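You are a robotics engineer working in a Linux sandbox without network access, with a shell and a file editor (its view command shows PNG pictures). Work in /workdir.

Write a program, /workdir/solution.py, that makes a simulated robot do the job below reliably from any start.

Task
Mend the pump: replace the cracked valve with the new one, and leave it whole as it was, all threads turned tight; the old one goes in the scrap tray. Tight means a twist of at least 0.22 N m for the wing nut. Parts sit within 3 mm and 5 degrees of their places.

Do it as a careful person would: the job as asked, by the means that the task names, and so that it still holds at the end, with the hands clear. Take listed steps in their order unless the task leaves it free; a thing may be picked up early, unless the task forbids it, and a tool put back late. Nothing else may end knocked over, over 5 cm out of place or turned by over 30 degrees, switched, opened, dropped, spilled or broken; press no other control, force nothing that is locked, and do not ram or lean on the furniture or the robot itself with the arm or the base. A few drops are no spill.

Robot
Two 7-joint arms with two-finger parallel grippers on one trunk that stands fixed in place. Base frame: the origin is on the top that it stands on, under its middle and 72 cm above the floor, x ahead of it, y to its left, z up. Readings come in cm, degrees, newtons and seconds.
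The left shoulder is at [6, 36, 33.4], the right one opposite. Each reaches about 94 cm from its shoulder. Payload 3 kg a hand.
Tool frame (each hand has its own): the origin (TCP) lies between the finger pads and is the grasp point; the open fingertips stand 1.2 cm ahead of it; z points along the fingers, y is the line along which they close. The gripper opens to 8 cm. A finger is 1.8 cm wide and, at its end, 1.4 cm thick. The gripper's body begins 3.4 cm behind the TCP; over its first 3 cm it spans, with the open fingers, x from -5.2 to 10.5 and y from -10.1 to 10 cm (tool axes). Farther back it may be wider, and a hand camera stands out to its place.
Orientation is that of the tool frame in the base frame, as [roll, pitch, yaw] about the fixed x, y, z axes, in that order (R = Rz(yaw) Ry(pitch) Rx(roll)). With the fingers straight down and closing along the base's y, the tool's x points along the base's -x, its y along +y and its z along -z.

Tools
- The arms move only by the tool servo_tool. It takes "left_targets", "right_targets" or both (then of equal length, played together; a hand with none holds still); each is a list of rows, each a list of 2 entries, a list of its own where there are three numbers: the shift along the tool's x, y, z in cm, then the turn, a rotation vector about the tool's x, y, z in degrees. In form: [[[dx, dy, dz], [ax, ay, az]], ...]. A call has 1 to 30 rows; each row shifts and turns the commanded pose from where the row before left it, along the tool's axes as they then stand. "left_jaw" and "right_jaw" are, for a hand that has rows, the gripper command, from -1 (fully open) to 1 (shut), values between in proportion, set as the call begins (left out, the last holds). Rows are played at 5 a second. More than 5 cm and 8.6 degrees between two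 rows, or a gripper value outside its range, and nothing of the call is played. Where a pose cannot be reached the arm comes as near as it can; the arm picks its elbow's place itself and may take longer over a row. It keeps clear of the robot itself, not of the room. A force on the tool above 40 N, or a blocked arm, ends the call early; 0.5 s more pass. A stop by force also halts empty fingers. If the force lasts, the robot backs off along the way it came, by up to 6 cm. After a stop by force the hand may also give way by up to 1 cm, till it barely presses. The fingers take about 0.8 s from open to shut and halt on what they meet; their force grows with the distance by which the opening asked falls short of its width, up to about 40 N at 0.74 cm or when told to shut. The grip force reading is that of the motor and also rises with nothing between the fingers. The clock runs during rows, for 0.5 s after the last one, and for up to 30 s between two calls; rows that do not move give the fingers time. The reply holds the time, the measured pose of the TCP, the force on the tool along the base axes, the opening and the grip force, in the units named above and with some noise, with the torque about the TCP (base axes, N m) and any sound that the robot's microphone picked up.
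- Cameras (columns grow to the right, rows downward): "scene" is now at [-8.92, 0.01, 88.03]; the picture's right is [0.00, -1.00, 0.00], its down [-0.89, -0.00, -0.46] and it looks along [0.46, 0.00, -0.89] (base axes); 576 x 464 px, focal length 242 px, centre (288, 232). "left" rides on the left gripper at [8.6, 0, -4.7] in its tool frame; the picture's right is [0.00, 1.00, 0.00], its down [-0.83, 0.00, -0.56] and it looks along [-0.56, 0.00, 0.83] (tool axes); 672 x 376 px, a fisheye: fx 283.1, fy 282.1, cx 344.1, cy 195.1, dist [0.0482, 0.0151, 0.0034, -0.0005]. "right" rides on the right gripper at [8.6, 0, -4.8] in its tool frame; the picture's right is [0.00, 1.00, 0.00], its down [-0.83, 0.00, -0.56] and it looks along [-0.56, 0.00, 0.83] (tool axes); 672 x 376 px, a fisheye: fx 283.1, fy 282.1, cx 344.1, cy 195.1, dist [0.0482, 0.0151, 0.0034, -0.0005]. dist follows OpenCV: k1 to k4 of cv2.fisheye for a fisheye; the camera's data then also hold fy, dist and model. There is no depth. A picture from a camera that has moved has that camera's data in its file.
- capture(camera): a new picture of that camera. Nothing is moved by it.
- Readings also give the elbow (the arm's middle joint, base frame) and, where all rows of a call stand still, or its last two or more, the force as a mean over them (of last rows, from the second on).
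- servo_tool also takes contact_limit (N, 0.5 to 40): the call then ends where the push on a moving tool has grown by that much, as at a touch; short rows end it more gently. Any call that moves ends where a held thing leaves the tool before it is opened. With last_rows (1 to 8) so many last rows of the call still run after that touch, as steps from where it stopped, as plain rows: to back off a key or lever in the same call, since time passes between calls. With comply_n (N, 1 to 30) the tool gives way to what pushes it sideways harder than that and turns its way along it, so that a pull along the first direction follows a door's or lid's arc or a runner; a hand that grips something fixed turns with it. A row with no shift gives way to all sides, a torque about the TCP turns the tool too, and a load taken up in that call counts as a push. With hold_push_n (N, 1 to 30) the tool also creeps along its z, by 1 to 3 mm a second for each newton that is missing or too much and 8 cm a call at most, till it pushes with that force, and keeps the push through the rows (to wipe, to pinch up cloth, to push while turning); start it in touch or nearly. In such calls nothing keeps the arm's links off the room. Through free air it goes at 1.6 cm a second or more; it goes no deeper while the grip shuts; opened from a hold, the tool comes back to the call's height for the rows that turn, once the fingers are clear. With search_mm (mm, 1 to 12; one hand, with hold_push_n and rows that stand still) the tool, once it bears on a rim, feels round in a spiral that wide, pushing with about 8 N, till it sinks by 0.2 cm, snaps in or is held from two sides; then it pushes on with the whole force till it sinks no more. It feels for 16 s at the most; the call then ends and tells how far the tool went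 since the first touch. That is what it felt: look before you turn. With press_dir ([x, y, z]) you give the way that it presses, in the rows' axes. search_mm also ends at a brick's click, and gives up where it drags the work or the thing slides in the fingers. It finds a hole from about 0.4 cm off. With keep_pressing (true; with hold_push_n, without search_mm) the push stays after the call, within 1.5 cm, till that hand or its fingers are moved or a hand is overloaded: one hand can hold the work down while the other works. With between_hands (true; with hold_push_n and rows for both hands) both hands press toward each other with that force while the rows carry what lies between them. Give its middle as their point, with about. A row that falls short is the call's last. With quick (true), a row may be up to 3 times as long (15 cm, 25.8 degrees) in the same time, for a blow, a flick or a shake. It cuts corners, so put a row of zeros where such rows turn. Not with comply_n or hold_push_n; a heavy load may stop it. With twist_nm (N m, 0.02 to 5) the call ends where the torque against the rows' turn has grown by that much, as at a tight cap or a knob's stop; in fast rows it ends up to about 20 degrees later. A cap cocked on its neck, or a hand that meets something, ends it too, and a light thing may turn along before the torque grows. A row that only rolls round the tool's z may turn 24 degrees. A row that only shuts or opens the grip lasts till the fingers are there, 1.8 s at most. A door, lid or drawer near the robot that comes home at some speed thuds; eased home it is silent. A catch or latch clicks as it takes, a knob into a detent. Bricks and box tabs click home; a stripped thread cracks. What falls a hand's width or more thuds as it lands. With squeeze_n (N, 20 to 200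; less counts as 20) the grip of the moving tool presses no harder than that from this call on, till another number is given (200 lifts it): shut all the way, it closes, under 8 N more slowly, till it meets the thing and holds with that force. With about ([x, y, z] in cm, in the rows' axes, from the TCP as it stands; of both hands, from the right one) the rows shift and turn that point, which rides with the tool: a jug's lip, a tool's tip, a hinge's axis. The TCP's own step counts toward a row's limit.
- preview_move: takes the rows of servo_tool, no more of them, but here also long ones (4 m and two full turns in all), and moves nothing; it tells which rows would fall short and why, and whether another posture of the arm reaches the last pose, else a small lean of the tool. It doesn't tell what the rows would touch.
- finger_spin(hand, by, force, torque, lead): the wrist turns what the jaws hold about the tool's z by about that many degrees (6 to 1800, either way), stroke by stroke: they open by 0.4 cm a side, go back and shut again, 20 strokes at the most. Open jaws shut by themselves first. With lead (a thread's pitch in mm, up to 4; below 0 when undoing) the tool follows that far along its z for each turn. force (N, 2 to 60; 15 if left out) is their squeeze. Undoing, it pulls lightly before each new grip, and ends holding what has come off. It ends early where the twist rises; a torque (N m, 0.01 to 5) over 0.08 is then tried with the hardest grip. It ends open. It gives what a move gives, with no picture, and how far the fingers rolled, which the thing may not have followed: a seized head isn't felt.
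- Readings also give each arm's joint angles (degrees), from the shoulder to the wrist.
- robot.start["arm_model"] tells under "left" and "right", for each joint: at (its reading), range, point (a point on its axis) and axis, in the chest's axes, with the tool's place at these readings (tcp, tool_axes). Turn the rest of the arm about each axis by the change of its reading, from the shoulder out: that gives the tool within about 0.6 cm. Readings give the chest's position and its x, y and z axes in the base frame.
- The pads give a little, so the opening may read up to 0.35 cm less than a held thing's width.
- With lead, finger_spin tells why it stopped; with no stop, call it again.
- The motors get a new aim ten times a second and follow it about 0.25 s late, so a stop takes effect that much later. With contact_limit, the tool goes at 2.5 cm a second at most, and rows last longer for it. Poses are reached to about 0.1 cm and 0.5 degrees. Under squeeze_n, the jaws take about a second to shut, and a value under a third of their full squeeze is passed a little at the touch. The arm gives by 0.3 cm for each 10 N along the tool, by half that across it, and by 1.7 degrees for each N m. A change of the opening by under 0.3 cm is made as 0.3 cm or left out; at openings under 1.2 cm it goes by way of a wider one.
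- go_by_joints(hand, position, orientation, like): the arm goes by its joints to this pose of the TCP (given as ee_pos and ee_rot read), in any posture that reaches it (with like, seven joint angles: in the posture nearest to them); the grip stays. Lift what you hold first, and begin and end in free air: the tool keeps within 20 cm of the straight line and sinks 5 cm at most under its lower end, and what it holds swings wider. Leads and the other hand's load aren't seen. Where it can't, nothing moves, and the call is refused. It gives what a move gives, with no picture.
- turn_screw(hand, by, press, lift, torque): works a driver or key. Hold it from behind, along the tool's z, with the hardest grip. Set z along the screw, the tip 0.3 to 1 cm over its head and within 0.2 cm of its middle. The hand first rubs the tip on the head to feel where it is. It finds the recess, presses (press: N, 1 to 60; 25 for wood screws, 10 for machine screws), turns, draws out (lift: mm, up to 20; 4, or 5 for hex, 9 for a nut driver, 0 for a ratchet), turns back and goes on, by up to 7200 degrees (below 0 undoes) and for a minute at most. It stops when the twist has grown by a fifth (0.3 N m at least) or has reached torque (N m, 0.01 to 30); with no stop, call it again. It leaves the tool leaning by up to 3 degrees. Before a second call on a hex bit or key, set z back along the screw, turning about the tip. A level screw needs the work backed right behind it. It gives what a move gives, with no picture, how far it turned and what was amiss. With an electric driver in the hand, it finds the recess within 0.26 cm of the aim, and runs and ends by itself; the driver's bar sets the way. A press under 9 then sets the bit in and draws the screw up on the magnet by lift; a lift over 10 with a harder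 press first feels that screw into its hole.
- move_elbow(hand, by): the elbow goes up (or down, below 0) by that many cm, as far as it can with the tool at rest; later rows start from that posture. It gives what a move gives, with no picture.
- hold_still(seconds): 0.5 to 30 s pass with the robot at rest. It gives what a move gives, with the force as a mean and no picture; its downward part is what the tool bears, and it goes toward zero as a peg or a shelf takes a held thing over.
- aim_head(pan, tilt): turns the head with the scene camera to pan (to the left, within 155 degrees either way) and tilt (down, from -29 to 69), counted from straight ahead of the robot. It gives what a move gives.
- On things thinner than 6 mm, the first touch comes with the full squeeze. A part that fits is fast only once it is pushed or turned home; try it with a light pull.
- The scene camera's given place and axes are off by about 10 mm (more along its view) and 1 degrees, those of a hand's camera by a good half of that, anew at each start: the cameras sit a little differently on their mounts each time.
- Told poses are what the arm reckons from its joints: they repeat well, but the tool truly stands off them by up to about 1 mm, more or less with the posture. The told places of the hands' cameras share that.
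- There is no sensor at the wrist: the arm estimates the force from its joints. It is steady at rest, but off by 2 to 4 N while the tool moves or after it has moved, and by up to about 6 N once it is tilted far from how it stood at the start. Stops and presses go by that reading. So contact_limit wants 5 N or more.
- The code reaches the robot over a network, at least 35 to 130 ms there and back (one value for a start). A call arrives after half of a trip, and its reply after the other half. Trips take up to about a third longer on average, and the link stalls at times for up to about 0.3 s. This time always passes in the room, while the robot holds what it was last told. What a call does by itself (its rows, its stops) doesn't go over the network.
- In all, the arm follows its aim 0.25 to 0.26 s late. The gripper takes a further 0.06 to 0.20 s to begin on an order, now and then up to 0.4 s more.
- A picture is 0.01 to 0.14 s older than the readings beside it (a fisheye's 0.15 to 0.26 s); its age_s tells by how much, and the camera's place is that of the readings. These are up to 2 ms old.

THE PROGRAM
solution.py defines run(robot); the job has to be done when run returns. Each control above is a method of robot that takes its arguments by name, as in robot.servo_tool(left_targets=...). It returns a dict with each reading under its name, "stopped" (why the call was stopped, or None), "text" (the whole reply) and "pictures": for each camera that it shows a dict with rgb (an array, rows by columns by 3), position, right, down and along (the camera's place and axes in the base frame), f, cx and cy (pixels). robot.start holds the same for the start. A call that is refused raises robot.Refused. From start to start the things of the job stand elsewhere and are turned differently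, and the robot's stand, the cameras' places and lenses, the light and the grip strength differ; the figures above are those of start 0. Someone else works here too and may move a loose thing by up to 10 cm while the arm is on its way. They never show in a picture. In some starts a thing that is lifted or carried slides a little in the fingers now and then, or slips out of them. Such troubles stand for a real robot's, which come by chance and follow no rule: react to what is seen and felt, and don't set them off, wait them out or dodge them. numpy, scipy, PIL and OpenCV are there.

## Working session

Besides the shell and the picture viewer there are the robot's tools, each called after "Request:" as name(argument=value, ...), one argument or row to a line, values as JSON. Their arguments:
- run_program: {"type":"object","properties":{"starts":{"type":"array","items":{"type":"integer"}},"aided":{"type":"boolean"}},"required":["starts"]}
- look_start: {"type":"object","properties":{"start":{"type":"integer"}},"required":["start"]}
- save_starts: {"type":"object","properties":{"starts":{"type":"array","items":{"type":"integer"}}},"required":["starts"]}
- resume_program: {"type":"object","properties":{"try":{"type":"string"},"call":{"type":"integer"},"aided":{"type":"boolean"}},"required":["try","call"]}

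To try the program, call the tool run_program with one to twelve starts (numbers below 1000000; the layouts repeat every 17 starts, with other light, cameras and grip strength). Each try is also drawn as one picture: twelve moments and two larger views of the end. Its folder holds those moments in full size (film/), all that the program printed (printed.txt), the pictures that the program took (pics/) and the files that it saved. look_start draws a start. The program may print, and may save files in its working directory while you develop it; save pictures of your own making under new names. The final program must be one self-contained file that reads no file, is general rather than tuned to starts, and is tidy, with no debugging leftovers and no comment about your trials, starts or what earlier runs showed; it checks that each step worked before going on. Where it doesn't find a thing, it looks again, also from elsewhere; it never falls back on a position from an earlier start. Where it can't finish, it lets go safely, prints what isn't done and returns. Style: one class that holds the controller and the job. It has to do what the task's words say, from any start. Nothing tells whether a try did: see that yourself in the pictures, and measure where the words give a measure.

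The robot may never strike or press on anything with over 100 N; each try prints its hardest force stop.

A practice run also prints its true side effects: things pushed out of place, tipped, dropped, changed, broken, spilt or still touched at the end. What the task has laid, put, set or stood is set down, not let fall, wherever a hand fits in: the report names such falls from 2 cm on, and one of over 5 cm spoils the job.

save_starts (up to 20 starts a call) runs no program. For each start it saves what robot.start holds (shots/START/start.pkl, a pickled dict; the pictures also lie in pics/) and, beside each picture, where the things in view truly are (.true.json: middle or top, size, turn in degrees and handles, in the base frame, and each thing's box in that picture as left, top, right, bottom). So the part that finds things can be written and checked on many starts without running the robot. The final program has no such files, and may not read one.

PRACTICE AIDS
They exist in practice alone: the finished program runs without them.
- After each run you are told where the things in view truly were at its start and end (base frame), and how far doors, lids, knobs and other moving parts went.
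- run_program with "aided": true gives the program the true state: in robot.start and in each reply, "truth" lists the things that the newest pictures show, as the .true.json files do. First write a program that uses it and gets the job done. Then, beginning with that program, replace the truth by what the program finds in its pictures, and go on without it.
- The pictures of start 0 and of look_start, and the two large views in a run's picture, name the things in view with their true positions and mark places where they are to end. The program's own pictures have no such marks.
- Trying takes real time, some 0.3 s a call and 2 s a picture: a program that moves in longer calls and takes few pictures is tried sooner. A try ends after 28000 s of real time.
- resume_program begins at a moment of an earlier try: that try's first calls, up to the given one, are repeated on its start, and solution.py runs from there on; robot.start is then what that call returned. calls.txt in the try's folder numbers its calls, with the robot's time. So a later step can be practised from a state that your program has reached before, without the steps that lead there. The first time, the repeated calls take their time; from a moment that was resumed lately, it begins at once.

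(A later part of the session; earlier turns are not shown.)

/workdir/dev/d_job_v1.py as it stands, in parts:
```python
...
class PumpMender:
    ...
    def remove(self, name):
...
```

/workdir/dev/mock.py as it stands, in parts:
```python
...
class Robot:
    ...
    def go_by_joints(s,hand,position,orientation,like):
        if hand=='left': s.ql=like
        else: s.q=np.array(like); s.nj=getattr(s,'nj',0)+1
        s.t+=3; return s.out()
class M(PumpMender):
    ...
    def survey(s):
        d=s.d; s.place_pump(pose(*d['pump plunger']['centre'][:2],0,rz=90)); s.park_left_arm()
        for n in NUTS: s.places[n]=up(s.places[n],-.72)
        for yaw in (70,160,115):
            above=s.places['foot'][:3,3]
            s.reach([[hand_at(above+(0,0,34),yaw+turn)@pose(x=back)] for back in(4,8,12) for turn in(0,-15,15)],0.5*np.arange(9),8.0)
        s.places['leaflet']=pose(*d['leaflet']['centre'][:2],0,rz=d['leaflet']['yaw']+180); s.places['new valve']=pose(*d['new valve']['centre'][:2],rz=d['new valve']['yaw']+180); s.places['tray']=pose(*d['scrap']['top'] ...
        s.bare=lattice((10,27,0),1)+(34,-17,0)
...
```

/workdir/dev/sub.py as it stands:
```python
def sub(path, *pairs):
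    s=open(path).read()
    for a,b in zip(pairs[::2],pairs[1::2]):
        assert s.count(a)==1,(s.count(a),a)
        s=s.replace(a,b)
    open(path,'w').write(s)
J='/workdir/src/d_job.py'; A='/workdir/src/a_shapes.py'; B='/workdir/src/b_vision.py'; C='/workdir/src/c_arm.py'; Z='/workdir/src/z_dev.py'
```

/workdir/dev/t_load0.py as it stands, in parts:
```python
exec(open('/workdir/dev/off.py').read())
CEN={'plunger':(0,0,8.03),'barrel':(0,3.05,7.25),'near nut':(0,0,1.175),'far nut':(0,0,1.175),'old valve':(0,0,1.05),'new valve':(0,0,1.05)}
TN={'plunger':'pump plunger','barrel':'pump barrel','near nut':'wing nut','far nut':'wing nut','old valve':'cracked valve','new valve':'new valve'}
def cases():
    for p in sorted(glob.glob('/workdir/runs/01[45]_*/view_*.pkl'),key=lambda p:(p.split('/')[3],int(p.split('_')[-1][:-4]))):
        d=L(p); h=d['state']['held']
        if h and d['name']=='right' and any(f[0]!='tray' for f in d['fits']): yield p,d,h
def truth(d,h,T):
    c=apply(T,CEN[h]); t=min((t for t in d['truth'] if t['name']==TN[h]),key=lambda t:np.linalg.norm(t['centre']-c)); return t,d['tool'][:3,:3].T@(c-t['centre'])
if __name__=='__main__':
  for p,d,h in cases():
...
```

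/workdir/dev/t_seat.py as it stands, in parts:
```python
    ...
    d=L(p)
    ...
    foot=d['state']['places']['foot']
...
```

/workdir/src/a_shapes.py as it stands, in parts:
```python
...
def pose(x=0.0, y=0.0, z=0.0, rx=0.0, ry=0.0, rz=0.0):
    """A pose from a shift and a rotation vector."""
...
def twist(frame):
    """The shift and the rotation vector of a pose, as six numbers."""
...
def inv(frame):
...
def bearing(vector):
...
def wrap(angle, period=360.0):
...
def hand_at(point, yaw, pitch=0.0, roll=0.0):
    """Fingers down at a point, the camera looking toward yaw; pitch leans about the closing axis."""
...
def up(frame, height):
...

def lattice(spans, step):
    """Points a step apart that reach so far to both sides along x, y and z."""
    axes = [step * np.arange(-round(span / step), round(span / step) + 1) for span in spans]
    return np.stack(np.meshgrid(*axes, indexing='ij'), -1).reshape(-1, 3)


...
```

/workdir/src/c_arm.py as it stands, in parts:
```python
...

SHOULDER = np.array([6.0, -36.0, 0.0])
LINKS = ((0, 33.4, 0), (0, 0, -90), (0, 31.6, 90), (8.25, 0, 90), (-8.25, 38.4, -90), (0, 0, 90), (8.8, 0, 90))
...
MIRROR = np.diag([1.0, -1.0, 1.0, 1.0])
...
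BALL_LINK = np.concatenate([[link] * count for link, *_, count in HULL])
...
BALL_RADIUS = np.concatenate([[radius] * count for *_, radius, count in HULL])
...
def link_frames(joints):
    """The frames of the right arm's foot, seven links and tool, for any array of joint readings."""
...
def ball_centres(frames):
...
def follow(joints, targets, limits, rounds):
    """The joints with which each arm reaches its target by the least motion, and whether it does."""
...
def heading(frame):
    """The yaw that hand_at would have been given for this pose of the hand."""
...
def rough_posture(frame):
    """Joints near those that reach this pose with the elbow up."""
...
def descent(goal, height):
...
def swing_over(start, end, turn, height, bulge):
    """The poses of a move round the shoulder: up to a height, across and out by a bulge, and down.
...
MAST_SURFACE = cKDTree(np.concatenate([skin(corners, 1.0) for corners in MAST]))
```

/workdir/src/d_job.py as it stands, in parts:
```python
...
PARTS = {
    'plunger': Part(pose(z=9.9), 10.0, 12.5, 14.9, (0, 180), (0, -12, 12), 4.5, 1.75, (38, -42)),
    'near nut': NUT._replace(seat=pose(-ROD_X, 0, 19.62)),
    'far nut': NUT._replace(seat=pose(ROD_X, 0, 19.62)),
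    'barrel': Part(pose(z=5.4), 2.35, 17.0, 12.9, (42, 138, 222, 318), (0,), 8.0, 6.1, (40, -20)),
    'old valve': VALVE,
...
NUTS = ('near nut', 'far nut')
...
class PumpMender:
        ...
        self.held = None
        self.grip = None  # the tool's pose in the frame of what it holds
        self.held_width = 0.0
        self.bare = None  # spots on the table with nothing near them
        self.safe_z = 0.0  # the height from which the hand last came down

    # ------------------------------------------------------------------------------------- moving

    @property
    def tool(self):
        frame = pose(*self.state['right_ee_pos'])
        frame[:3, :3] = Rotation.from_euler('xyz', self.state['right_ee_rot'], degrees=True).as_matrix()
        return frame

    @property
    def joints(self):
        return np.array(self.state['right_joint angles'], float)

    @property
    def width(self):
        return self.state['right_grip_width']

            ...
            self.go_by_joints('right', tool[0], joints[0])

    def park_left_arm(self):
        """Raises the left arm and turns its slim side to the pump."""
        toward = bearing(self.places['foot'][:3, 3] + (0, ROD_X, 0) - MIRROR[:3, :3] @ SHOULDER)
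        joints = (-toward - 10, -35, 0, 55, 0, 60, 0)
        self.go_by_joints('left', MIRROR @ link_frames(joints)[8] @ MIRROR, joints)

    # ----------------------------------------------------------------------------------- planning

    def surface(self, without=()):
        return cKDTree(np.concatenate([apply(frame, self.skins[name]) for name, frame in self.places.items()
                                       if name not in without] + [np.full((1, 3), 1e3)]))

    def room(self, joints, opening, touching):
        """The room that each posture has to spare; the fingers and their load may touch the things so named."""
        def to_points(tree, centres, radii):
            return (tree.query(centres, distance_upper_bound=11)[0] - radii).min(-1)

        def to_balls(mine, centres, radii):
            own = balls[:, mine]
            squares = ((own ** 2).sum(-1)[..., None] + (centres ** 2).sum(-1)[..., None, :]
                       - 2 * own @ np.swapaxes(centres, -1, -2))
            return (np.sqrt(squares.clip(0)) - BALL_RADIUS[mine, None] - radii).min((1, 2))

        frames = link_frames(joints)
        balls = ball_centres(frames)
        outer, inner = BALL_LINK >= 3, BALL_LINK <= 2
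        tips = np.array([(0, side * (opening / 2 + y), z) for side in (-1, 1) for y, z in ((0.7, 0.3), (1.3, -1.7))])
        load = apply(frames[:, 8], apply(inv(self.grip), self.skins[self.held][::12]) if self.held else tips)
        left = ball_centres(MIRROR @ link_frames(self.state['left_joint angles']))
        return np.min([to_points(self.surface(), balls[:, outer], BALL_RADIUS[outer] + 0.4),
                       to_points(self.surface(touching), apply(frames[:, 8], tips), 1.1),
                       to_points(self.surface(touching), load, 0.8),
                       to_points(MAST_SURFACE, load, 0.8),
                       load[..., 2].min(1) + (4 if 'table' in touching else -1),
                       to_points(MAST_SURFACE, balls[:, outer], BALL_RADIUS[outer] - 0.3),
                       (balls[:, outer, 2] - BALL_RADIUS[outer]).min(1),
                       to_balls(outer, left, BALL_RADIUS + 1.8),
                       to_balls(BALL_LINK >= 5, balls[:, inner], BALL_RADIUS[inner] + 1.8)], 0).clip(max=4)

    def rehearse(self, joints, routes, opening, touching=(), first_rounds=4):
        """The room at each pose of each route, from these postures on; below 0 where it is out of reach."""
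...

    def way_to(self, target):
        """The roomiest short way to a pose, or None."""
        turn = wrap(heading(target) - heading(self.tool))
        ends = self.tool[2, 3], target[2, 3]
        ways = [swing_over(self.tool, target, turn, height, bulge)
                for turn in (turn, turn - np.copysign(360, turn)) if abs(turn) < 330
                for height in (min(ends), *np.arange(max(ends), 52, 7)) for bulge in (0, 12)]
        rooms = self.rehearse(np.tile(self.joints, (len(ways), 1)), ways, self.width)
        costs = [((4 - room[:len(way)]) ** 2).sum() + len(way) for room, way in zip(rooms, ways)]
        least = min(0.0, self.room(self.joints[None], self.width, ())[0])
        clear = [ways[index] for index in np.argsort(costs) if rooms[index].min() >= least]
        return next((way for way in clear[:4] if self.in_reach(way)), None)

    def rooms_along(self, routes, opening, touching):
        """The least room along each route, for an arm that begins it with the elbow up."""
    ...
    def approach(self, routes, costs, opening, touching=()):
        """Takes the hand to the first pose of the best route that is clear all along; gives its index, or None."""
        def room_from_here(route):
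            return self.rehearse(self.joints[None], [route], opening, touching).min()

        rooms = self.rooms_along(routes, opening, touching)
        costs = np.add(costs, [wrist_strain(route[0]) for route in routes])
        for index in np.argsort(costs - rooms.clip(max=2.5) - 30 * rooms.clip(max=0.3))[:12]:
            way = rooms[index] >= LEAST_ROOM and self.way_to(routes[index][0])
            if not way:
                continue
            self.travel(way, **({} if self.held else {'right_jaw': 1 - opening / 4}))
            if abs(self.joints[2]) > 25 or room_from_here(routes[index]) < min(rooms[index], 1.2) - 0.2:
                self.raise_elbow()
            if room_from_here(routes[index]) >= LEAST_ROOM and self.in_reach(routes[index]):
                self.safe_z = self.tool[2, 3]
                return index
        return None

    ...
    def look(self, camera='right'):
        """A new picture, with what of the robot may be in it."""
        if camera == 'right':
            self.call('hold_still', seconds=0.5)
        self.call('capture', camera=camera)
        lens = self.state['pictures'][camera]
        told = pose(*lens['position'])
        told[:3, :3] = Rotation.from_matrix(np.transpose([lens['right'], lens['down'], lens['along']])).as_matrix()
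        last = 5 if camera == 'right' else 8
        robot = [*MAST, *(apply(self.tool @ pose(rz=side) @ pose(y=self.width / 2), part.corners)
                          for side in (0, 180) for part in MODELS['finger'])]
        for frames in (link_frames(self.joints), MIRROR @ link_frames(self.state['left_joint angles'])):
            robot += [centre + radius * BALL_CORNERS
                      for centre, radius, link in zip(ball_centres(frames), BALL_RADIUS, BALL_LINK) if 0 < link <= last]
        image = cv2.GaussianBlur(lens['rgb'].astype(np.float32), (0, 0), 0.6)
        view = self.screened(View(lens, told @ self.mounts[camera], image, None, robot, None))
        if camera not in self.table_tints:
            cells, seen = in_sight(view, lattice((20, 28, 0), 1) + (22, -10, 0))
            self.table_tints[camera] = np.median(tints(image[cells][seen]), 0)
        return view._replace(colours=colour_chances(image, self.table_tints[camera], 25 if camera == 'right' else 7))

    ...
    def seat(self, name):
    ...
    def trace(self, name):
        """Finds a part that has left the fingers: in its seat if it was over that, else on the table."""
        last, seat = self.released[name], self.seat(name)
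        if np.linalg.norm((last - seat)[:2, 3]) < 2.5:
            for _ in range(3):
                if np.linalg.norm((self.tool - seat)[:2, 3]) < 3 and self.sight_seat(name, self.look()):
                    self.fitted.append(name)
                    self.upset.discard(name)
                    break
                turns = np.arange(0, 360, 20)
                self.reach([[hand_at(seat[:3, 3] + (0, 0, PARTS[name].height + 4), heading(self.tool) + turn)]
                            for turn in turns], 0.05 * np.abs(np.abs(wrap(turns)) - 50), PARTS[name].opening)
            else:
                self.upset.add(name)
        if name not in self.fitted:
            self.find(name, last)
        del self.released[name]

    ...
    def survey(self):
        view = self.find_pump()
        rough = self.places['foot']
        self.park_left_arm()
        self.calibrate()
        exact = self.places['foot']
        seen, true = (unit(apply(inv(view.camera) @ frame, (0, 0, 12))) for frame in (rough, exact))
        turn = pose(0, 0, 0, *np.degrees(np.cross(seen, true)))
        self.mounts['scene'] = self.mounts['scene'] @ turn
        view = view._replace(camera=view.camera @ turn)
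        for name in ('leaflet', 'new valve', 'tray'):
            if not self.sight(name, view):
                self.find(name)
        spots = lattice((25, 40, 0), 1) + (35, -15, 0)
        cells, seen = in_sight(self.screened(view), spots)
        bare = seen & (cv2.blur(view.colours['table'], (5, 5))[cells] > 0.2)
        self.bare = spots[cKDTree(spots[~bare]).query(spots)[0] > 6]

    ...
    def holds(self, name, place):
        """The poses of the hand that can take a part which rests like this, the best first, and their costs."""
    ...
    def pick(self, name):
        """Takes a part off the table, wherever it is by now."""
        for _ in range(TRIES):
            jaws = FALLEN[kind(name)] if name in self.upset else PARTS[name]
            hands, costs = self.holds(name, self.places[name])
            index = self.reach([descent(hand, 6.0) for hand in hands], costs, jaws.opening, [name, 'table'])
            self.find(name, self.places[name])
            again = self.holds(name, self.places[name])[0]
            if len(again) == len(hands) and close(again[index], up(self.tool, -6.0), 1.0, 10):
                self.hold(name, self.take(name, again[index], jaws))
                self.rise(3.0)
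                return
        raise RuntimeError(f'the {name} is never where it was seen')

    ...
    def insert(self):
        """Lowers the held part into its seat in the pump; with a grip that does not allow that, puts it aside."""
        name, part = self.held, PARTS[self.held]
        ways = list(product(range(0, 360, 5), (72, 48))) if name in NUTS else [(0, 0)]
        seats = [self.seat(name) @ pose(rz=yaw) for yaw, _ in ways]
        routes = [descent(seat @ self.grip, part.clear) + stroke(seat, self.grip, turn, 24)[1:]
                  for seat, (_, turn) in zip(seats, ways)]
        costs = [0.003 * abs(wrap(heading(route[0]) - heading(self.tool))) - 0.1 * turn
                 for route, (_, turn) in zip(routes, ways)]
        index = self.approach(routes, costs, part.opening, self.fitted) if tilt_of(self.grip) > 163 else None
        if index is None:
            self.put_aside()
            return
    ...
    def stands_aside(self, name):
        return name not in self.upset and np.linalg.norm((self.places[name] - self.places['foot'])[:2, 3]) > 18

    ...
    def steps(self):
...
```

```bash
cd /workdir; export OMP_NUM_THREADS=1 OPENBLAS_NUM_THREADS=1; python dev/t_seat.py 2>&1 | sed 's/  */ /g; s/\[ /[/g; s/-0\. /0 /g; s/0\. /0 /g; s/-0\.\]/0]/g; s/0\.\]/0]/g; s/ nut//; s/0\././g' | cut -c1-70 > /tmp/seat.txt; wc -l /tmp/seat.txt; grep -v "near\|far" /tmp/seat.txt | paste - - -; grep "near\|far" /tmp/seat.txt | paste - - -
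```

```text
130 /tmp/seat.txt
0/35 plunger ok [-.1 0 0 ] yaw -1 .39/.76 h37	11/24 plunger ok [-.1 .1 0 ] yaw 0 .35/.71 h37	11/133 barrel ok [0 .1 .1] yaw 0 .55/.75 h35
11/154 old valv ok [-.1 .1 -.1] yaw 0 .55/.70 h24	11/199 new valv ok [-.1 -.1 0 ] yaw 75 .57/.89 h24	11/226 barrel ok [-.1 .1 -.1] yaw 0 .54/.74 h23
11/226 new valv NO [-.1 0 -.1] yaw 75 .00/.89 h23	11/374 plunger ok [-.2 -.1 0 ] yaw 0 .25/.65 h30	11/374 barrel ok [0 0 0] yaw 0 .45/.71 h30
12/22 plunger ok [0 0 0] yaw -1 .36/.81 h37	13/24 plunger ok [-.1 0 0 ] yaw 0 .36/.76 h37	13/136 barrel ok [0 0 0] yaw 0 .51/.78 h35
15/22 plunger ok [.1 -.1 0 ] yaw 0 .38/.79 h37	15/132 barrel ok [.1 -.1 .1] yaw 0 .55/.75 h35	2/24 plunger ok [0 0 0] yaw 0 .35/.81 h37
3/22 plunger ok [0 0 0] yaw -1 .33/.77 h37	3/153 barrel ok [.1 -.1 0 ] yaw 0 .56/.76 h35	3/174 old valv ok [0 -.1 -.1] yaw 0 .56/.68 h24
3/253 new valv ok [0 .1 -.1] yaw -40 .56/.88 h24	3/286 barrel ok [.1 0 -.1] yaw 0 .49/.74 h23	3/286 new valv NO [0 0 0] yaw -40 .00/.91 h23
4/24 plunger ok [-.1 0 0 ] yaw 1 .33/.81 h37	7/22 plunger ok [0 .1 0 ] yaw 0 .35/.79 h37	8/24 plunger ok [-.1 .1 0 ] yaw 0 .31/.83 h37
0/63 near ok [0 -.1 -.1] yaw -1 .21/.40 .46/.84 h26	0/77 near ok [-.2 -.1 0 ] yaw -1 .54/.87 .29/.44 h26	0/83 near ok [0 -.2 0 ] yaw -1 .50/.84 .30/.39 h25
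0/104 far ok [-.1 -.1 -.1] yaw -2 .24/.29 .42/.79 h26	0/117 far ok [-.2 -.1 0 ] yaw -3 .43/.82 .20/.38 h25	0/124 far ok [-.2 -.1 0 ] yaw -3 .43/.83 .19/.37 h25
0/131 far ok [-.2 -.1 0 ] yaw -3 .43/.84 .20/.36 h25	0/138 far ok [-.2 -.1 0 ] yaw -3 .43/.84 .18/.35 h25	0/145 far ok [-.2 -.1 0 ] yaw -3 .41/.83 .20/.36 h25
11/9 near ok [-.2 .2 .7] yaw -1 .60/.84 .63/.60 h34	11/51 near ok [0 0 0] yaw 0 .20/.40 .46/.85 h25	11/65 near ok [-.1 0 0 ] yaw -1 .62/.88 .28/.40 h26
11/71 near ok [-.1 0 0 ] yaw 0 .50/.88 .30/.49 h25	11/92 far ok [0 .2 0 ] yaw 4 .30/.51 .39/.55 h26	11/106 far ok [-.1 .1 0 ] yaw 0 .46/.92 .31/.58 h26
11/112 far ok [-.1 .1 0 ] yaw 0 .44/.90 .33/.61 h25	11/250 near ok [0 0 0] yaw 0 .58/.92 .37/.63 h26	11/255 near ok [0 0 0] yaw 2 .53/.87 .31/.47 h26
11/284 near ok [0 .1 .1] yaw 1 .25/.56 .41/.84 h26	11/308 far ok [-.1 0 0 ] yaw 1 .58/.90 .45/.58 h26	11/313 far ok [-.1 .1 0 ] yaw 0 .57/.88 .43/.49 h26
11/341 far ok [-.1 .1 -.1] yaw -1 .25/.35 .42/.91 h26	12/7 near ok [-.1 0 0 ] yaw -1 .52/.84 .62/.89 h34	12/47 near ok [0 0 0] yaw 1 .24/.38 .48/.86 h26
12/61 near ok [0 0 0] yaw -1 .67/.91 .32/.53 h25	12/67 near ok [0 -.1 0 ] yaw 0 .56/.92 .33/.56 h25	12/88 far ok [.1 0 0 ] yaw 1 .20/.39 .56/.88 h26
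12/102 far ok [0 -.1 0 ] yaw 5 .50/.59 .27/.52 h26	12/108 far ok [.1 -.1 0 ] yaw -1 .60/.89 .38/.52 h25	13/9 near NO [-.3 1. .7] yaw 0 .17/.43 .19/.44 h34
13/51 near ok [-.1 0 0 ] yaw 2 .22/.34 .43/.77 h26	13/68 near ok [-.1 0 0 ] yaw -1 .59/.88 .28/.51 h26	13/74 near ok [-.1 -.1 0 ] yaw 0 .49/.84 .29/.48 h25
13/95 far ok [-.1 0 -.1] yaw 2 .19/.40 .51/.81 h26	13/109 far ok [-.2 0 0 ] yaw 1 .53/.82 .21/.39 h26	13/115 far ok [-.2 0 0 ] yaw 0 .47/.87 .26/.48 h25
15/7 near ok [-.9 -.4 0 ] yaw 0 .44/.61 .57/.85 h34	15/47 near ok [.1 0 0 ] yaw -1 .29/.44 .43/.83 h26	15/61 near ok [0 -.1 0 ] yaw -1 .60/.89 .35/.56 h26
15/67 near ok [0 0 0] yaw 0 .48/.86 .41/.61 h25	15/91 far ok [.1 -.1 -.1] yaw 0 .22/.44 .48/.83 h26	15/105 far ok [.1 0 0 ] yaw 1 .55/.86 .24/.55 h26
15/111 far ok [.1 -.1 0 ] yaw -1 .48/.74 .37/.51 h25	2/9 near NO [-.9 .9 .7] yaw 0 .15/.28 .12/.33 h34	2/53 near ok [.1 .1 0 ] yaw -2 .29/.40 .45/.83 h26
2/66 near ok [.1 .1 0 ] yaw 0 .52/.87 .40/.41 h25	2/72 near ok [.1 0 0 ] yaw -1 .45/.89 .27/.57 h25	2/85 near ok [.1 .1 0 ] yaw -1 .53/.89 .38/.51 h26
2/91 near ok [0 -.1 0 ] yaw -1 .56/.88 .34/.48 h25	2/106 near ok [.1 0 0 ] yaw -1 .52/.89 .39/.47 h25	2/112 near ok [0 -.1 0 ] yaw -1 .57/.90 .33/.53 h25
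2/127 near ok [.1 .1 0 ] yaw -1 .52/.87 .35/.49 h26	2/133 near ok [.1 0 0 ] yaw -1 .44/.95 .30/.57 h25	2/146 near ok [.1 .1 0 ] yaw 0 .52/.88 .40/.43 h25
2/152 near ok [0 -.1 0 ] yaw 0 .55/.84 .32/.52 h25	3/7 near ok [0 .2 0 ] yaw 0 .29/.41 .65/.90 h34	3/49 near ok [0 -.1 0 ] yaw -1 .27/.45 .52/.85 h26
3/63 near ok [0 -.1 0 ] yaw 0 .59/.90 .31/.47 h25	3/71 near ok [.1 -.1 0 ] yaw 0 .48/.90 .34/.58 h25	3/112 far ok [0 0 0] yaw 4 .31/.57 .43/.73 h26
3/126 far ok [0 0 0] yaw 0 .55/.82 .35/.49 h26	3/132 far ok [0 0 0] yaw 1 .54/.82 .32/.52 h25	3/310 near ok [.1 0 0 ] yaw -1 .56/.89 .38/.53 h26
3/315 near ok [0 0 0] yaw 0 .58/.91 .36/.57 h26	3/344 near ok [0 0 0] yaw 1 .20/.39 .57/.90 h25	4/52 near ok [-.1 .1 -.1] yaw 2 .28/.44 .43/.83 h25
4/65 near ok [-.1 .1 0 ] yaw 1 .49/.92 .32/.66 h25	4/71 near ok [-.1 .1 0 ] yaw 0 .46/.93 .31/.51 h25	4/83 near ok [-.1 0 0 ] yaw -1 .53/.91 .36/.55 h26
4/90 near ok [-.1 0 0 ] yaw 0 .46/.86 .37/.56 h25	4/109 near ok [-.1 0 0 ] yaw -1 .53/.93 .37/.58 h26	4/115 near ok [-.1 0 0 ] yaw 0 .46/.94 .31/.65 h25
4/128 near ok [-.1 .1 0 ] yaw -1 .51/.91 .36/.52 h26	4/134 near ok [-.1 .1 0 ] yaw 0 .48/.93 .31/.57 h25	4/146 near ok [-.1 .1 0 ] yaw -1 .50/.85 .35/.56 h26
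4/152 near ok [-.1 0 0 ] yaw 0 .47/.96 .35/.48 h25	7/7 near NO [-.1 1. .7] yaw -1 .14/.26 .17/.32 h34	8/9 near ok [.9 .5 0 ] yaw -19 .16/.42 .20/.49 h34
8/55 near ok [0 .1 -.1] yaw -1 .25/.29 .47/.86 h26	8/68 near ok [0 .1 0 ] yaw -1 .58/.91 .38/.63 h25	8/74 near ok [0 -.1 0 ] yaw -1 .56/.86 .36/.49 h25
8/89 near ok [0 .1 0 ] yaw 0 .56/.85 .39/.49 h26	8/95 near ok [0 .1 0 ] yaw -1 .49/.93 .34/.60 h25	8/108 near ok [0 .1 0 ] yaw -1 .56/.90 .39/.63 h26
8/114 near ok [0 0 0] yaw 0 .54/.89 .35/.54 h25	8/129 near ok [0 .1 0 ] yaw 0 .55/.88 .38/.62 h25	8/135 near ok [0 0 0] yaw 0 .53/.87 .36/.56 h25
8/150 near ok [0 .1 0 ] yaw 0 .58/.86 .40/.61 h26	8/156 near ok [0 .1 0 ] yaw 0 .50/.88 .37/.59 h25	11/250 near ok [-.1 0 0 ] yaw 0 .59/.86 .39/.59 h26
11/255 near ok [0 0 0] yaw 1 .55/.90 .31/.44 h26	11/265 near ok [.1 -.1 -.1] yaw -1 .41/.56 .50/.69 h26	11/305 far ok [-.1 0 0 ] yaw -1 .57/.90 .63/.64 h26
11/310 far ok [-.1 0 0 ] yaw 2 .53/.79 .48/.59 h25	11/320 far ok [-.1 .1 -.1] yaw 0 .26/.53 .48/.87 h25	11/325 near ok [0 0 -.1] yaw 1 .31/.50 .45/.86 h26
11/363 near ok [0 .1 -.1] yaw 1 .42/.63 .57/.85 h24	11/368 far ok [-.1 .1 -.1] yaw 1 .32/.49 .49/.91 h26	11/404 far ok [-.1 0 -.1] yaw 1 .33/.55 .53/.88 h25
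11/409 near ok [-.1 .1 -.1] yaw 1 .36/.47 .70/.88 h26	11/445 near ok [-.1 0 0 ] yaw 0 .33/.61 .50/.89 h24	11/450 far ok [-.1 .1 -.1] yaw -1 .22/.30 .46/.87 h25
11/486 far ok [-.1 .1 -.1] yaw 0 .32/.34 .50/.94 h24	11/491 near ok [-.1 .1 0 ] yaw 0 .19/.34 .66/.90 h25	11/527 near ok [-.1 0 0 ] yaw 0 .32/.42 .61/.89 h24
11/532 far ok [-.1 .1 -.1] yaw -3 .28/.45 .44/.74 h26		
```

```bash
cd /workdir; export OMP_NUM_THREADS=1 OPENBLAS_NUM_THREADS=1; cat > dev/t14.py <<'E'
__name__='x'; exec(open('/workdir/dev/mock.py').read())
m=M(14); m.survey(); print({k:v[:3,3] for k,v in m.places.items()})
for n in ('plunger',*NUTS,'barrel','old valve'): m.fitted.remove(n); del m.places[n]
P=m.places['new valve']
ways=list(product(range(0,360,10),range(-50,61,10),range(-40,41,10)))
hands=[hand_at(P[:3,3]+(0,0,2.35),*w) for w in ways]
routes=[descent(h,6) for h in hands]
r=m.rooms_along(routes,3.8,['new valve','table'])
def parts(m,joints):
    out={}
    frames=link_frames(joints); balls=ball_centres(frames); left=ball_centres(MIRROR@link_frames(m.state['left_joint angles']))
    for nm,d in (('things',m.surface().query(balls)[0]-BALL_RADIUS-.4),('mast',MAST_SURFACE.query(balls)[0]-BALL_RADIUS+.3),('table',balls[:,2]-BALL_RADIUS),('left',(np.linalg.norm(balls[:,None]-left,axis=2)-BALL_RADIUS-1.8).min(1)-BALL_RADIUS)):
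        d=np.where(BALL_LINK>=3,d,99); out[nm]=(round(d.min(),1),int(BALL_LINK[d.argmin()]))
    return out
for i in np.argsort(-r)[:14]:
    q=follow(np.array([rough_posture(routes[i][0])]),routes[i][0][None],m.limits,25)[0]; a=parts(m,q[0]); q=follow(q,routes[i][-1][None],m.limits,10)[0]
    print(ways[i],r[i].round(1),q[0].round(),list(a.values()),list(parts(m,q[0]).values()))
E
python dev/t14.py 2>&1 | sed 's/np.float64//g' | cut -c1-220
```

```text
{'foot': array([12., 15.,  0.]), 'old valve': array([12., 15.,  5.]), 'barrel': array([12. , 15. ,  5.4]), 'near nut': array([12. ,  8.6, 18.9]), 'far nut': array([12. , 21.4, 18.9]), 'plunger': array([12. , 15. ,  9.9])
(120, -20, 0) -0.1 [ 80.  38.  16. 127.  17.  -1. -46.] [((-0.1), 7), ((0.6), 5), ((8.4), 8), ((0.7), 8)] [((-0.1), 7), ((1.4), 5), ((2.4), 8), ((0.1), 8)]
(330, -10, -30) -0.3 [152.  56. -45. 123.  39.   7. 116.] [((7.7), 8), ((1.6), 6), ((6.8), 8), ((1.0), 8)] [((2.6), 8), ((2.1), 5), ((0.8), 8), ((-0.3), 8)]
(10, 10, -30) -0.3 [ 61.  46.  36. 130.  22. -18.  49.] [((3.2), 8), ((0.6), 6), ((6.8), 8), ((1.0), 8)] [((1.2), 6), ((-0.0), 6), ((0.8), 8), ((-0.3), 8)]
(20, 10, -30) -0.3 [ 55.  47.  42. 128.  33. -12.  27.] [((2.7), 8), ((2.3), 6), ((6.8), 8), ((1.3), 8)] [((-0.1), 8), ((1.8), 6), ((0.8), 8), ((-0.3), 8)]
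(320, 30, -10) -0.4 [ 58.  47.  39. 129.  28. -16.  92.] [((1.4), 8), ((1.1), 6), ((8.4), 8), ((-0.1), 8)] [((0.9), 6), ((0.6), 6), ((2.4), 8), ((-0.3), 8)]
(120, -20, -10) -0.5 [ 74.  38.  21. 123.  34.  10. -63.] [((-0.5), 7), ((4.5), 5), ((8.3), 8), ((0.1), 8)] [((-0.5), 7), ((4.8), 5), ((2.3), 8), ((-0.5), 8)]
(20, 0, -30) -0.7 [ 72.  42.  25. 130.  16. -19.  50.] [((3.2), 8), ((-0.6), 5), ((6.9), 8), ((2.3), 8)] [((0.4), 8), ((-0.7), 6), ((0.9), 8), ((0.2), 8)]
(200, 0, 30) -0.7 [  72.   42.   25.  130.   16.  -19. -130.] [((-0.6), 8), ((-0.6), 5), ((6.9), 8), ((2.3), 8)] [((-0.6), 8), ((-0.7), 6), ((0.9), 8), ((0.2), 8)]
(110, -30, 0) -0.7 [ 72.  42.  25. 130.  16. -19. -40.] [((-0.6), 8), ((-0.6), 5), ((6.5), 8), ((2.9), 8)] [((-0.6), 8), ((-0.7), 6), ((0.5), 8), ((0.9), 8)]
(310, 30, 10) -0.7 [ 63.  41.  32. 122.  51.   9.  86.] [((0.6), 7), ((6.4), 6), ((8.4), 8), ((-0.7), 8)] [((-0.6), 6), ((6.1), 6), ((2.4), 8), ((-0.6), 8)]
(30, 0, -30) -0.7 [ 62.  45.  35. 129.  25. -15.  27.] [((2.0), 8), ((1.1), 6), ((6.9), 8), ((2.8), 8)] [((-0.7), 8), ((0.5), 6), ((0.9), 8), ((0.3), 8)]
(210, 0, 30) -0.7 [  62.   45.   35.  129.   25.  -15. -153.] [((0.7), 8), ((1.1), 6), ((6.9), 8), ((1.5), 8)] [((-0.7), 8), ((0.5), 6), ((0.9), 8), ((0.3), 8)]
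(110, -20, 0) -0.8 [ 85.  37.  11. 128.  11.  -4. -28.] [((-0.3), 7), ((-0.8), 5), ((8.4), 8), ((2.1), 8)] [((-0.3), 7), ((-0.2), 5), ((2.4), 8), ((-0.1), 8)]
(310, 20, 0) -0.8 [  64.   41.   25.  125.  -24.    3. -204.] [((1.4), 6), ((0.7), 5), ((9.5), 8), ((-0.6), 8)] [((-0.8), 6), ((0.3), 5), ((3.5), 8), ((-0.8), 8)]
```

View /workdir/shots/14/pics/000_scene.png

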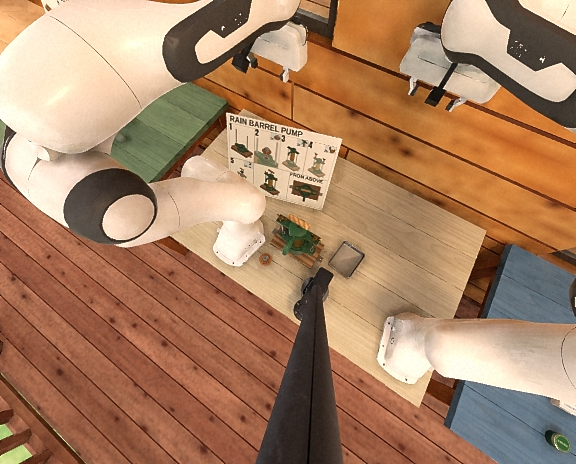

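```bash
cd /workdir; export OMP_NUM_THREADS=1 OPENBLAS_NUM_THREADS=1; cat > dev/t14b.py <<'E'
exec(open('/workdir/dev/t14.py').read().split('for i in np.argsort')[0].replace("r=m.rooms_along","0 and m.rooms_along"))
rng=np.random.default_rng(0)
for label,lo,hi in (('plain',(90,-35,-20,0,0),(150,0,20,0,0)),('offset',(90,-35,-20,.4,0),(150,0,20,.4,0)),('swivel',(90,-35,-20,.4,-50),(150,0,20,.4,50))):
    W=rng.uniform(lo,hi,(2500,5)); hands=[hand_at(P[:3,3]+(0,0,2.35),*w[:3])@pose(x=w[3]) for w in W]; routes=[descent(h,6) for h in hands]
    q0=np.array([rough_posture(r[0]) for r in routes]); q0[:,0]-=W[:,4]; q0[:,2]+=W[:,4]
    r=m.rehearse(q0,routes,3.8,['new valve','table'],25).min(1); print(label)
    for i in np.argsort(-r)[:4]:
        q=follow(q0[i][None],routes[i][0][None],m.limits,25)[0]; a=parts(m,q[0]); q=follow(q,routes[i][-1][None],m.limits,10)[0]
        print(W[i].round(),r[i].round(1),q[0].round(),list(a.values()),list(parts(m,q[0]).values()))
E
python dev/t14b.py 2>&1 | sed 's/np.float64//g; s/[()]//g' | cut -c1-200 | tail -15
```

```text
plain
[120. -18.  -1.   0.   0.] -0.2 [ 82.  37.  15. 126.  18.   3. -46.] [0.1, 7, 1.0, 5, 8.7, 8, 0.4, 8] [0.1, 7, 1.8, 5, 2.7, 8, -0.2, 8]
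[123. -20.  -2.   0.   0.] -0.2 [ 78.  38.  19. 126.  23.   2. -55.] [-0.0, 7, 1.7, 5, 8.3, 8, 0.2, 8] [-0.2, 8, 2.6, 5, 2.3, 8, 0.0, 8]
[120. -19.  -2.   0.   0.] -0.2 [ 80.  37.  16. 126.  21.   3. -49.] [-0.1, 7, 1.4, 5, 8.6, 8, 0.4, 8] [-0.1, 7, 2.3, 5, 2.6, 8, -0.2, 8]
[119. -22.   2.   0.   0.] -0.3 [ 80.  38.  17. 128.  16.  -6. -44.] [-0.3, 7, 0.0, 5, 8.0, 8, 1.1, 8] [-0.3, 7, 0.8, 5, 2.0, 8, 0.3, 8]
offset
[118. -17.   0.   0.   0.] -0.1 [ 85.  36.  11. 127.  13.   2. -38.] [0.0, 7, -0.1, 5, 8.8, 8, 1.1, 8] [-0.0, 7, 0.6, 5, 2.8, 8, -0.0, 8]
[123. -16.  -1.   0.   0.] -0.1 [ 83.  37.  13. 126.  18.   5. -48.] [0.3, 7, 1.0, 5, 8.9, 8, 0.3, 8] [-0.1, 8, 1.8, 5, 2.9, 8, -0.1, 8]
[122. -19.  -0.   0.   0.] -0.2 [ 80.  37.  16. 127.  18.   1. -48.] [-0.2, 7, 0.9, 5, 8.4, 8, 0.7, 8] [-0.2, 7, 1.6, 5, 2.4, 8, 0.2, 8]
[125. -14.   2.   0.   0.] -0.2 [ 88.  36.   8. 126.  11.   6. -42.] [1.1, 7, -0.1, 5, 9.3, 8, 0.1, 8] [-0.2, 8, 0.6, 5, 3.3, 8, -0.1, 8]
swivel
[ 92. -31.  18.   0.  48.] -0.1 [ 108.   38.  -14.  117. -107.   12.  111.] [3.1, 8, 2.5, 5, 5.9, 8, 4.6, 8] [0.5, 5, 1.0, 4, -0.1, 8, 1.1, 8]
[124. -16.   2.   0.  11.] -0.1 [ 82.  37.  12. 127.   1.   3. -34.] [0.7, 7, -0.1, 5, 9.0, 8, 0.3, 8] [-0.1, 8, 0.4, 5, 3.0, 8, 0.1, 8]
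[115. -15.  -2.   0.  42.] -0.3 [ 71.  39.  20. 125. -25.   6.  -6.] [-0.3, 7, 0.3, 5, 9.1, 8, 1.2, 8] [-0.2, 7, 0.0, 5, 3.1, 8, -0.3, 8]
[121. -18.  -8.   0. -40.] -0.4 [ 99.  36.  -2. 120.  57.  18. -77.] [-0.3, 7, 0.8, 5, 8.6, 8, 0.2, 8] [-0.3, 7, 1.4, 5, 2.6, 8, -0.4, 8]
```

```bash
cd /workdir; export OMP_NUM_THREADS=1 OPENBLAS_NUM_THREADS=1; python - <<'E'
exec(open('/workdir/dev/sub.py').read())
sub(J,'''    def way_to(self, target):
        """The roomiest short way to a pose, or None."""''','''    def way_to(self, target, room_there):
        """The roomiest short way to a pose, or None; it may be as narrow as its ends are."""''',
"least = min(0.0, self.room(self.joints[None], self.width, ())[0])","least = min(0.1, room_there, self.room(self.joints[None], self.width, ())[0]) - 0.1",
"self.way_to(routes[index][0])","self.way_to(routes[index][0], rooms[index])")
E
python dev/mock.py 14 -v 2>&1 | cut -c1-170 | tail -20 | head -8
```

```text
   survey     None      [10.6 11.2 34. ] yaw 70->70 lean [-0.  0.] room 4.0 q [ 59. -14.  24. 132.   6.  61.   9.] t 6 cpu 0.2
   survey     None      [15.8 13.6 34. ] yaw 160->160 lean [0. 0.] room 4.0 q [ 64.  -8.  14. 126.   2.  61. -83.] t 10 cpu 0.2
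   survey     None      [13.7 11.4 34. ] yaw 115->115 lean [-0.  0.] room 4.0 q [ 62. -12.  18. 131.   4.  61. -38.] t 12 cpu 0.2
   pull_out   None      [12.  15.  24.8] yaw 90->90 lean [0. 0.] room 1.3 q [ 61.  -8.  22. 121.   3.  66.  -9.] t 14 cpu 0.1
   put_aside  plunger   [ 38.  -42.   14.9] yaw 80->80 lean [-0. -0.] room 4.0 q [-11. -25.  -0. 168.  -0.  37. -91.] t 41 cpu 0.4
   dip        None      [ 9.7 10.4 21.5] yaw 95->95 lean [0. 0.] room 1.9 q [ 82. -11.  -0. 143.  -0.  48. -13.] t 62 cpu 0.6
   pull_out   None      [12.   8.6 21.1] yaw 98->98 lean [0. 0.] room 2.2 q [ 85. -10.  -2. 143.  -1.  47. -15.] t 94 cpu 0.2
   put_aside  near nut  [33.9  0.   1.5] yaw 95->95 lean [ 0. -0.] room 3.0 q [ 69.  20. -14. 144.  16.  17. -54.] t 102 cpu 0.5
```

```bash
cd /workdir; export OMP_NUM_THREADS=1 OPENBLAS_NUM_THREADS=1; cat > dev/t14c.py <<'E'
__name__='x'; exec(open('/workdir/dev/mock.py').read())
m=M(14)
for w,f in m.steps()[:6]: f()
print(m.log[-1]); hands,costs=m.holds('new valve',m.places['new valve']); routes=[descent(h,6) for h in hands]; r=m.rooms_along(routes,3.8,['new valve','table'])
for i in np.argsort(-r)[:4]:
    target=routes[i][0]; print(heading(target).round(),twist(inv(hand_at((0,0,0),heading(target)))@target)[3:5],r[i].round(2))
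    turn=wrap(heading(target)-heading(m.tool)); ends=m.tool[2,3],target[2,3]
    ways=[swing_over(m.tool,target,turn,h,b) for h in (min(ends),*np.arange(max(ends),52,7)) for b in (0,12)]
    rooms=m.rehearse(np.tile(m.joints,(len(ways),1)),ways,m.width); print('  ',rooms.min(1), rooms[np.argmax(rooms.min(1))][-22:])
E
python dev/t14c.py 2>&1 | cut -c1-220
```

```text
   scrap      old valve [17.1 -4.4  2.8] yaw 135->135 lean [-0. -0.] room 1.6 q [ 59.  -5.  13. 168.   4.  17. -67.] t 198 cpu 1.0
-237.0 [  0. -20.] -0.02
   [-3.8 -3.9 -3.6 -3.7 -2.3 -1.8 -0.8 -2.1 -1.7 -2.7 -1.7 -1.7 -1.7 -1.7 -1.7 -1.7] [0.3 0.1 0.1 0.1 0.1 0.1 0.1 0.1 0.1 0.1 0.1 0.1 0.1 0.1 0.1 0.1 0.1 0.1 0.1 0.1 0.1 0.1]
-243.0 [  0. -20.] -0.31
   [-3.8 -3.9 -3.7 -3.7 -2.3 -1.9 -0.8 -2.1 -1.8 -2.7 -1.8 -1.8 -1.8 -1.8 -1.8 -1.8] [-0.4 -0.4 -0.4 -0.4 -0.4 -0.4 -0.4 -0.4 -0.4 -0.4 -0.4 -0.4 -0.4 -0.4 -0.4 -0.4 -0.4 -0.4 -0.4 -0.4 -0.4 -0.4]
-42.0 [-9.3 30.2] -0.52
   [-3.3 -5.6 -3.4 -5.5 -2.9 -5.1 -1.  -5.3 -1.  -4.  -1.  -1.  -9.  -1.1 -9.  -1.1] [ 4.   4.   4.   4.   4.   3.7  2.1  0.4  0.5 -0.2 -0.8 -1.   0.2  0.2  0.1 -0.2 -0.2 -0.2 -0.2 -0.2 -0.2 -0.2]
-249.0 [ -0. -20.] -0.63
   [-3.8 -3.9 -3.7 -3.7 -1.9 -1.9 -1.3 -2.1 -1.9 -2.7 -1.8 -1.8 -1.9 -1.9 -1.9 -1.9] [-1.2 -1.3 -1.3 -1.3 -1.3 -1.3 -1.3 -1.3 -1.3 -1.3 -1.3 -1.3 -1.3 -1.3 -1.3 -1.3 -1.3 -1.3 -1.3 -1.3 -1.3 -1.3]
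```

```bash
cd /workdir; export OMP_NUM_THREADS=1 OPENBLAS_NUM_THREADS=1; cat > dev/t14d.py <<'E'
exec(open('/workdir/dev/t14.py').read().split('for i in np.argsort')[0].replace("r=m.rooms_along","0 and m.rooms_along"))
h=hand_at(P[:3,3]+(0,0,2.35),123,-20); ql=m.state['left_joint angles']; print(ql)
for q1 in (ql[0],ql[0]+25,ql[0]+45):
  m.state['left_joint angles']=(q1,*ql[1:]); print('left q1',q1)
  for how in ('vertical','axis'):
    out=[]
    for z in range(0,37,4):
        T=up(h,z) if how=='vertical' else up(h,min(z,4))@pose(z=-max(z-4,0))
        q=follow(np.array([rough_posture(T)]),T[None],m.limits,25)[0]; a=parts(m,q[0]); k=min(a,key=a.get); out.append(f'{k[:2]}{a[k][1]}:{a[k][0]}')
    print('  ',how,*out)
E
python dev/t14d.py 2>&1 | tail -10 | cut -c1-220
```

```text
[57.65935204000587, -35.0, 0.0, 55.0, 0.0, 60.0, 0.0]
left q1 57.65935204000587
   vertical th8:-0.0 th7:0.1 th7:0.4 ma5:0.4 ma5:-0.0 le8:-0.7 le8:-1.7 le8:-1.1 ma5:0.9 ma5:1.5
   axis th8:-0.0 th7:0.1 th7:-0.7 th8:-1.1 ma5:-0.1 ma5:-0.1 ma5:0.3 ma5:1.0 ma5:2.1 ma5:3.4
left q1 82.65935204000587
   vertical th8:-0.0 th7:0.1 th7:0.4 ma5:0.4 ma5:-0.0 ma5:-0.1 ma5:0.1 ma5:0.3 ma5:0.9 ma5:1.5
   axis th8:-0.0 th7:0.1 th7:-0.7 th8:-1.1 ma5:-0.1 ma5:-0.1 ma5:0.3 ma5:1.0 ma5:2.1 ma5:3.4
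left q1 102.65935204000587
   vertical th8:-0.0 th7:0.1 th7:0.4 ma5:0.4 ma5:-0.0 ma5:-0.1 ma5:0.1 ma5:0.3 ma5:0.9 ma5:1.5
   axis th8:-0.0 th7:0.1 th7:-0.7 th8:-1.1 ma5:-0.1 ma5:-0.1 ma5:0.3 ma5:1.0 ma5:2.1 ma5:3.4
```

```bash
cd /workdir; export OMP_NUM_THREADS=1 OPENBLAS_NUM_THREADS=1; python - <<'E'
exec(open('/workdir/dev/sub.py').read())
s=open(J).read(); a=s[s.index("    def park_left_arm"):s.index("    # ----------------------------------------------------------------------------------- planning")]
sub(J,a,'''    def park_left_arm(self, work):
        """Raises the left arm and turns its slim side to the work, unless the right hand is near it."""
        joints = (-bearing(work[:3, 3] - LEFT_SHOULDER) - 10, -35, 0, 55, 0, 60, 0)
        if span_between(self.tool, pose(*LEFT_SHOULDER)) > 30 and not np.allclose(joints, self.left_joints, atol=8):
            self.go_by_joints('left', MIRROR @ link_frames(joints)[8] @ MIRROR, joints)

''',
'''    @property
    def width(''','''    @property
    def left_joints(self):
        return np.array(self.state['left_joint angles'], float)

    @property
    def width(''',
"left = ball_centres(MIRROR @ link_frames(self.state['left_joint angles']))","left = ball_centres(MIRROR @ link_frames(self.left_joints))",
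"MIRROR @ link_frames(self.state['left_joint angles'])):","MIRROR @ link_frames(self.left_joints)):",
"        self.park_left_arm()\n","        self.park_left_arm(self.seat('far nut'))\n",
'''            hands, costs = self.holds(name, self.places[name])
''','''            hands, costs = self.holds(name, self.places[name])
            if span_between(self.places[name], pose(*LEFT_SHOULDER)) < 22:
                self.park_left_arm(self.places[name])
''',
'''        name, part = self.held, PARTS[self.held]
''','''        name, part = self.held, PARTS[self.held]
        self.park_left_arm(self.seat('far nut'))
''',
"np.linalg.norm((last - seat)[:2, 3]) < 2.5","span_between(last, seat) < 2.5",
"np.linalg.norm((self.tool - seat)[:2, 3]) < 3","span_between(self.tool, seat) < 3",
"np.linalg.norm((self.places[name] - self.places['foot'])[:2, 3]) > 18","span_between(self.places[name], self.places['foot']) > 18",
)
sub(C,"SHOULDER = np.array([6.0, -36.0, 0.0])","SHOULDER, LEFT_SHOULDER = np.array([6.0, -36.0, 0.0]), np.array([6.0, 36.0, 0.0])")
sub(A,"def lattice(",'''def span_between(first, second):
    """The distance between two poses as seen from above."""
    return np.linalg.norm((first - second)[:2, 3])


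def lattice(''')
sub('/workdir/dev/mock.py',"s.park_left_arm()","s.park_left_arm(s.seat('far nut'))")
E
sed -i 's/span_between/range_between/g; ' src/*.py; sed -i 's/range_between/gap_from_above/g' src/*.py; sed -i 's/gap_from_above/level_gap/g' src/*.py; python dev/mock.py 14 -v 2>&1 | cut -c1-170 | tail -n +14 | head -12
```

```text
   pull_out   None      [12.  15.   7.3] yaw 132->132 lean [-0.  0.] room 0.9 q [ 64.   1.  19. 132.  -0.  48. -48.] t 187 cpu 0.3
   scrap      old valve [17.1 -4.4  2.8] yaw 135->135 lean [-0. -0.] room 1.6 q [ 59.  -5.  13. 168.   4.  17. -67.] t 198 cpu 1.0
   pick       None      [ 0.3 22.4  2.4] yaw 123->123 lean [  0. -20.] room -0.0 q [ 70.  30.  23. 130.  -1.   5. -33.] t 210 cpu 1.2
   put_aside  new valve [42.   1.   2.3] yaw 142->142 lean [  0. -20.] room 2.4 q [  31.   25.   11.  129.   28.   33. -126.] t 219 cpu 3.8
   pick       None      [42.   1.   2.4] yaw 82->82 lean [0. 0.] room 2.8 q [ 64.  22. -16. 134.  14.  26. -46.] t 227 cpu 1.6
   insert     new valve [12.  15.   7.3] yaw 132->132 lean [-0. -0.] room 0.9 q [ 88.   1.  -4. 132.   0.  48. -49.] t 237 cpu 0.4
   pick       None      [ 44.5 -21.1  12.9] yaw 122->122 lean [-0.  0.] room 0.9 q [  21.   -9.   -0.  153.   -0.   36. -101.] t 259 cpu 0.4
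   insert     barrel    [12.  15.  18.3] yaw 132->132 lean [0. 0.] room 2.3 q [ 83.  -7.  -0. 123.  -0.  64. -49.] t 276 cpu 0.4
   pick       None      [33.9 -9.   1.5] yaw 100->100 lean [0. 0.] room 2.1 q [ 63.   9. -17. 157.  10.  14. -63.] t 289 cpu 0.4
   insert     far nut   [12.  21.4 21.1] yaw 155->83 lean [-0. -0.] room 1.0 q [ 94.  10. -10. 118.   2.  52. -73.] t 297 cpu 0.6
   dip        None      [ 9.8 23.  21.6] yaw 95->95 lean [  0. -10.] room 1.1 q [ 94.   6. -11. 126.   5.  38. -15.] t 306 cpu 0.7
   pick       None      [33.9  0.   1.5] yaw 80->80 lean [-0.  0.] room 2.1 q [ 74.  16. -19. 145.  15.  20. -39.] t 343 cpu 0.3
```

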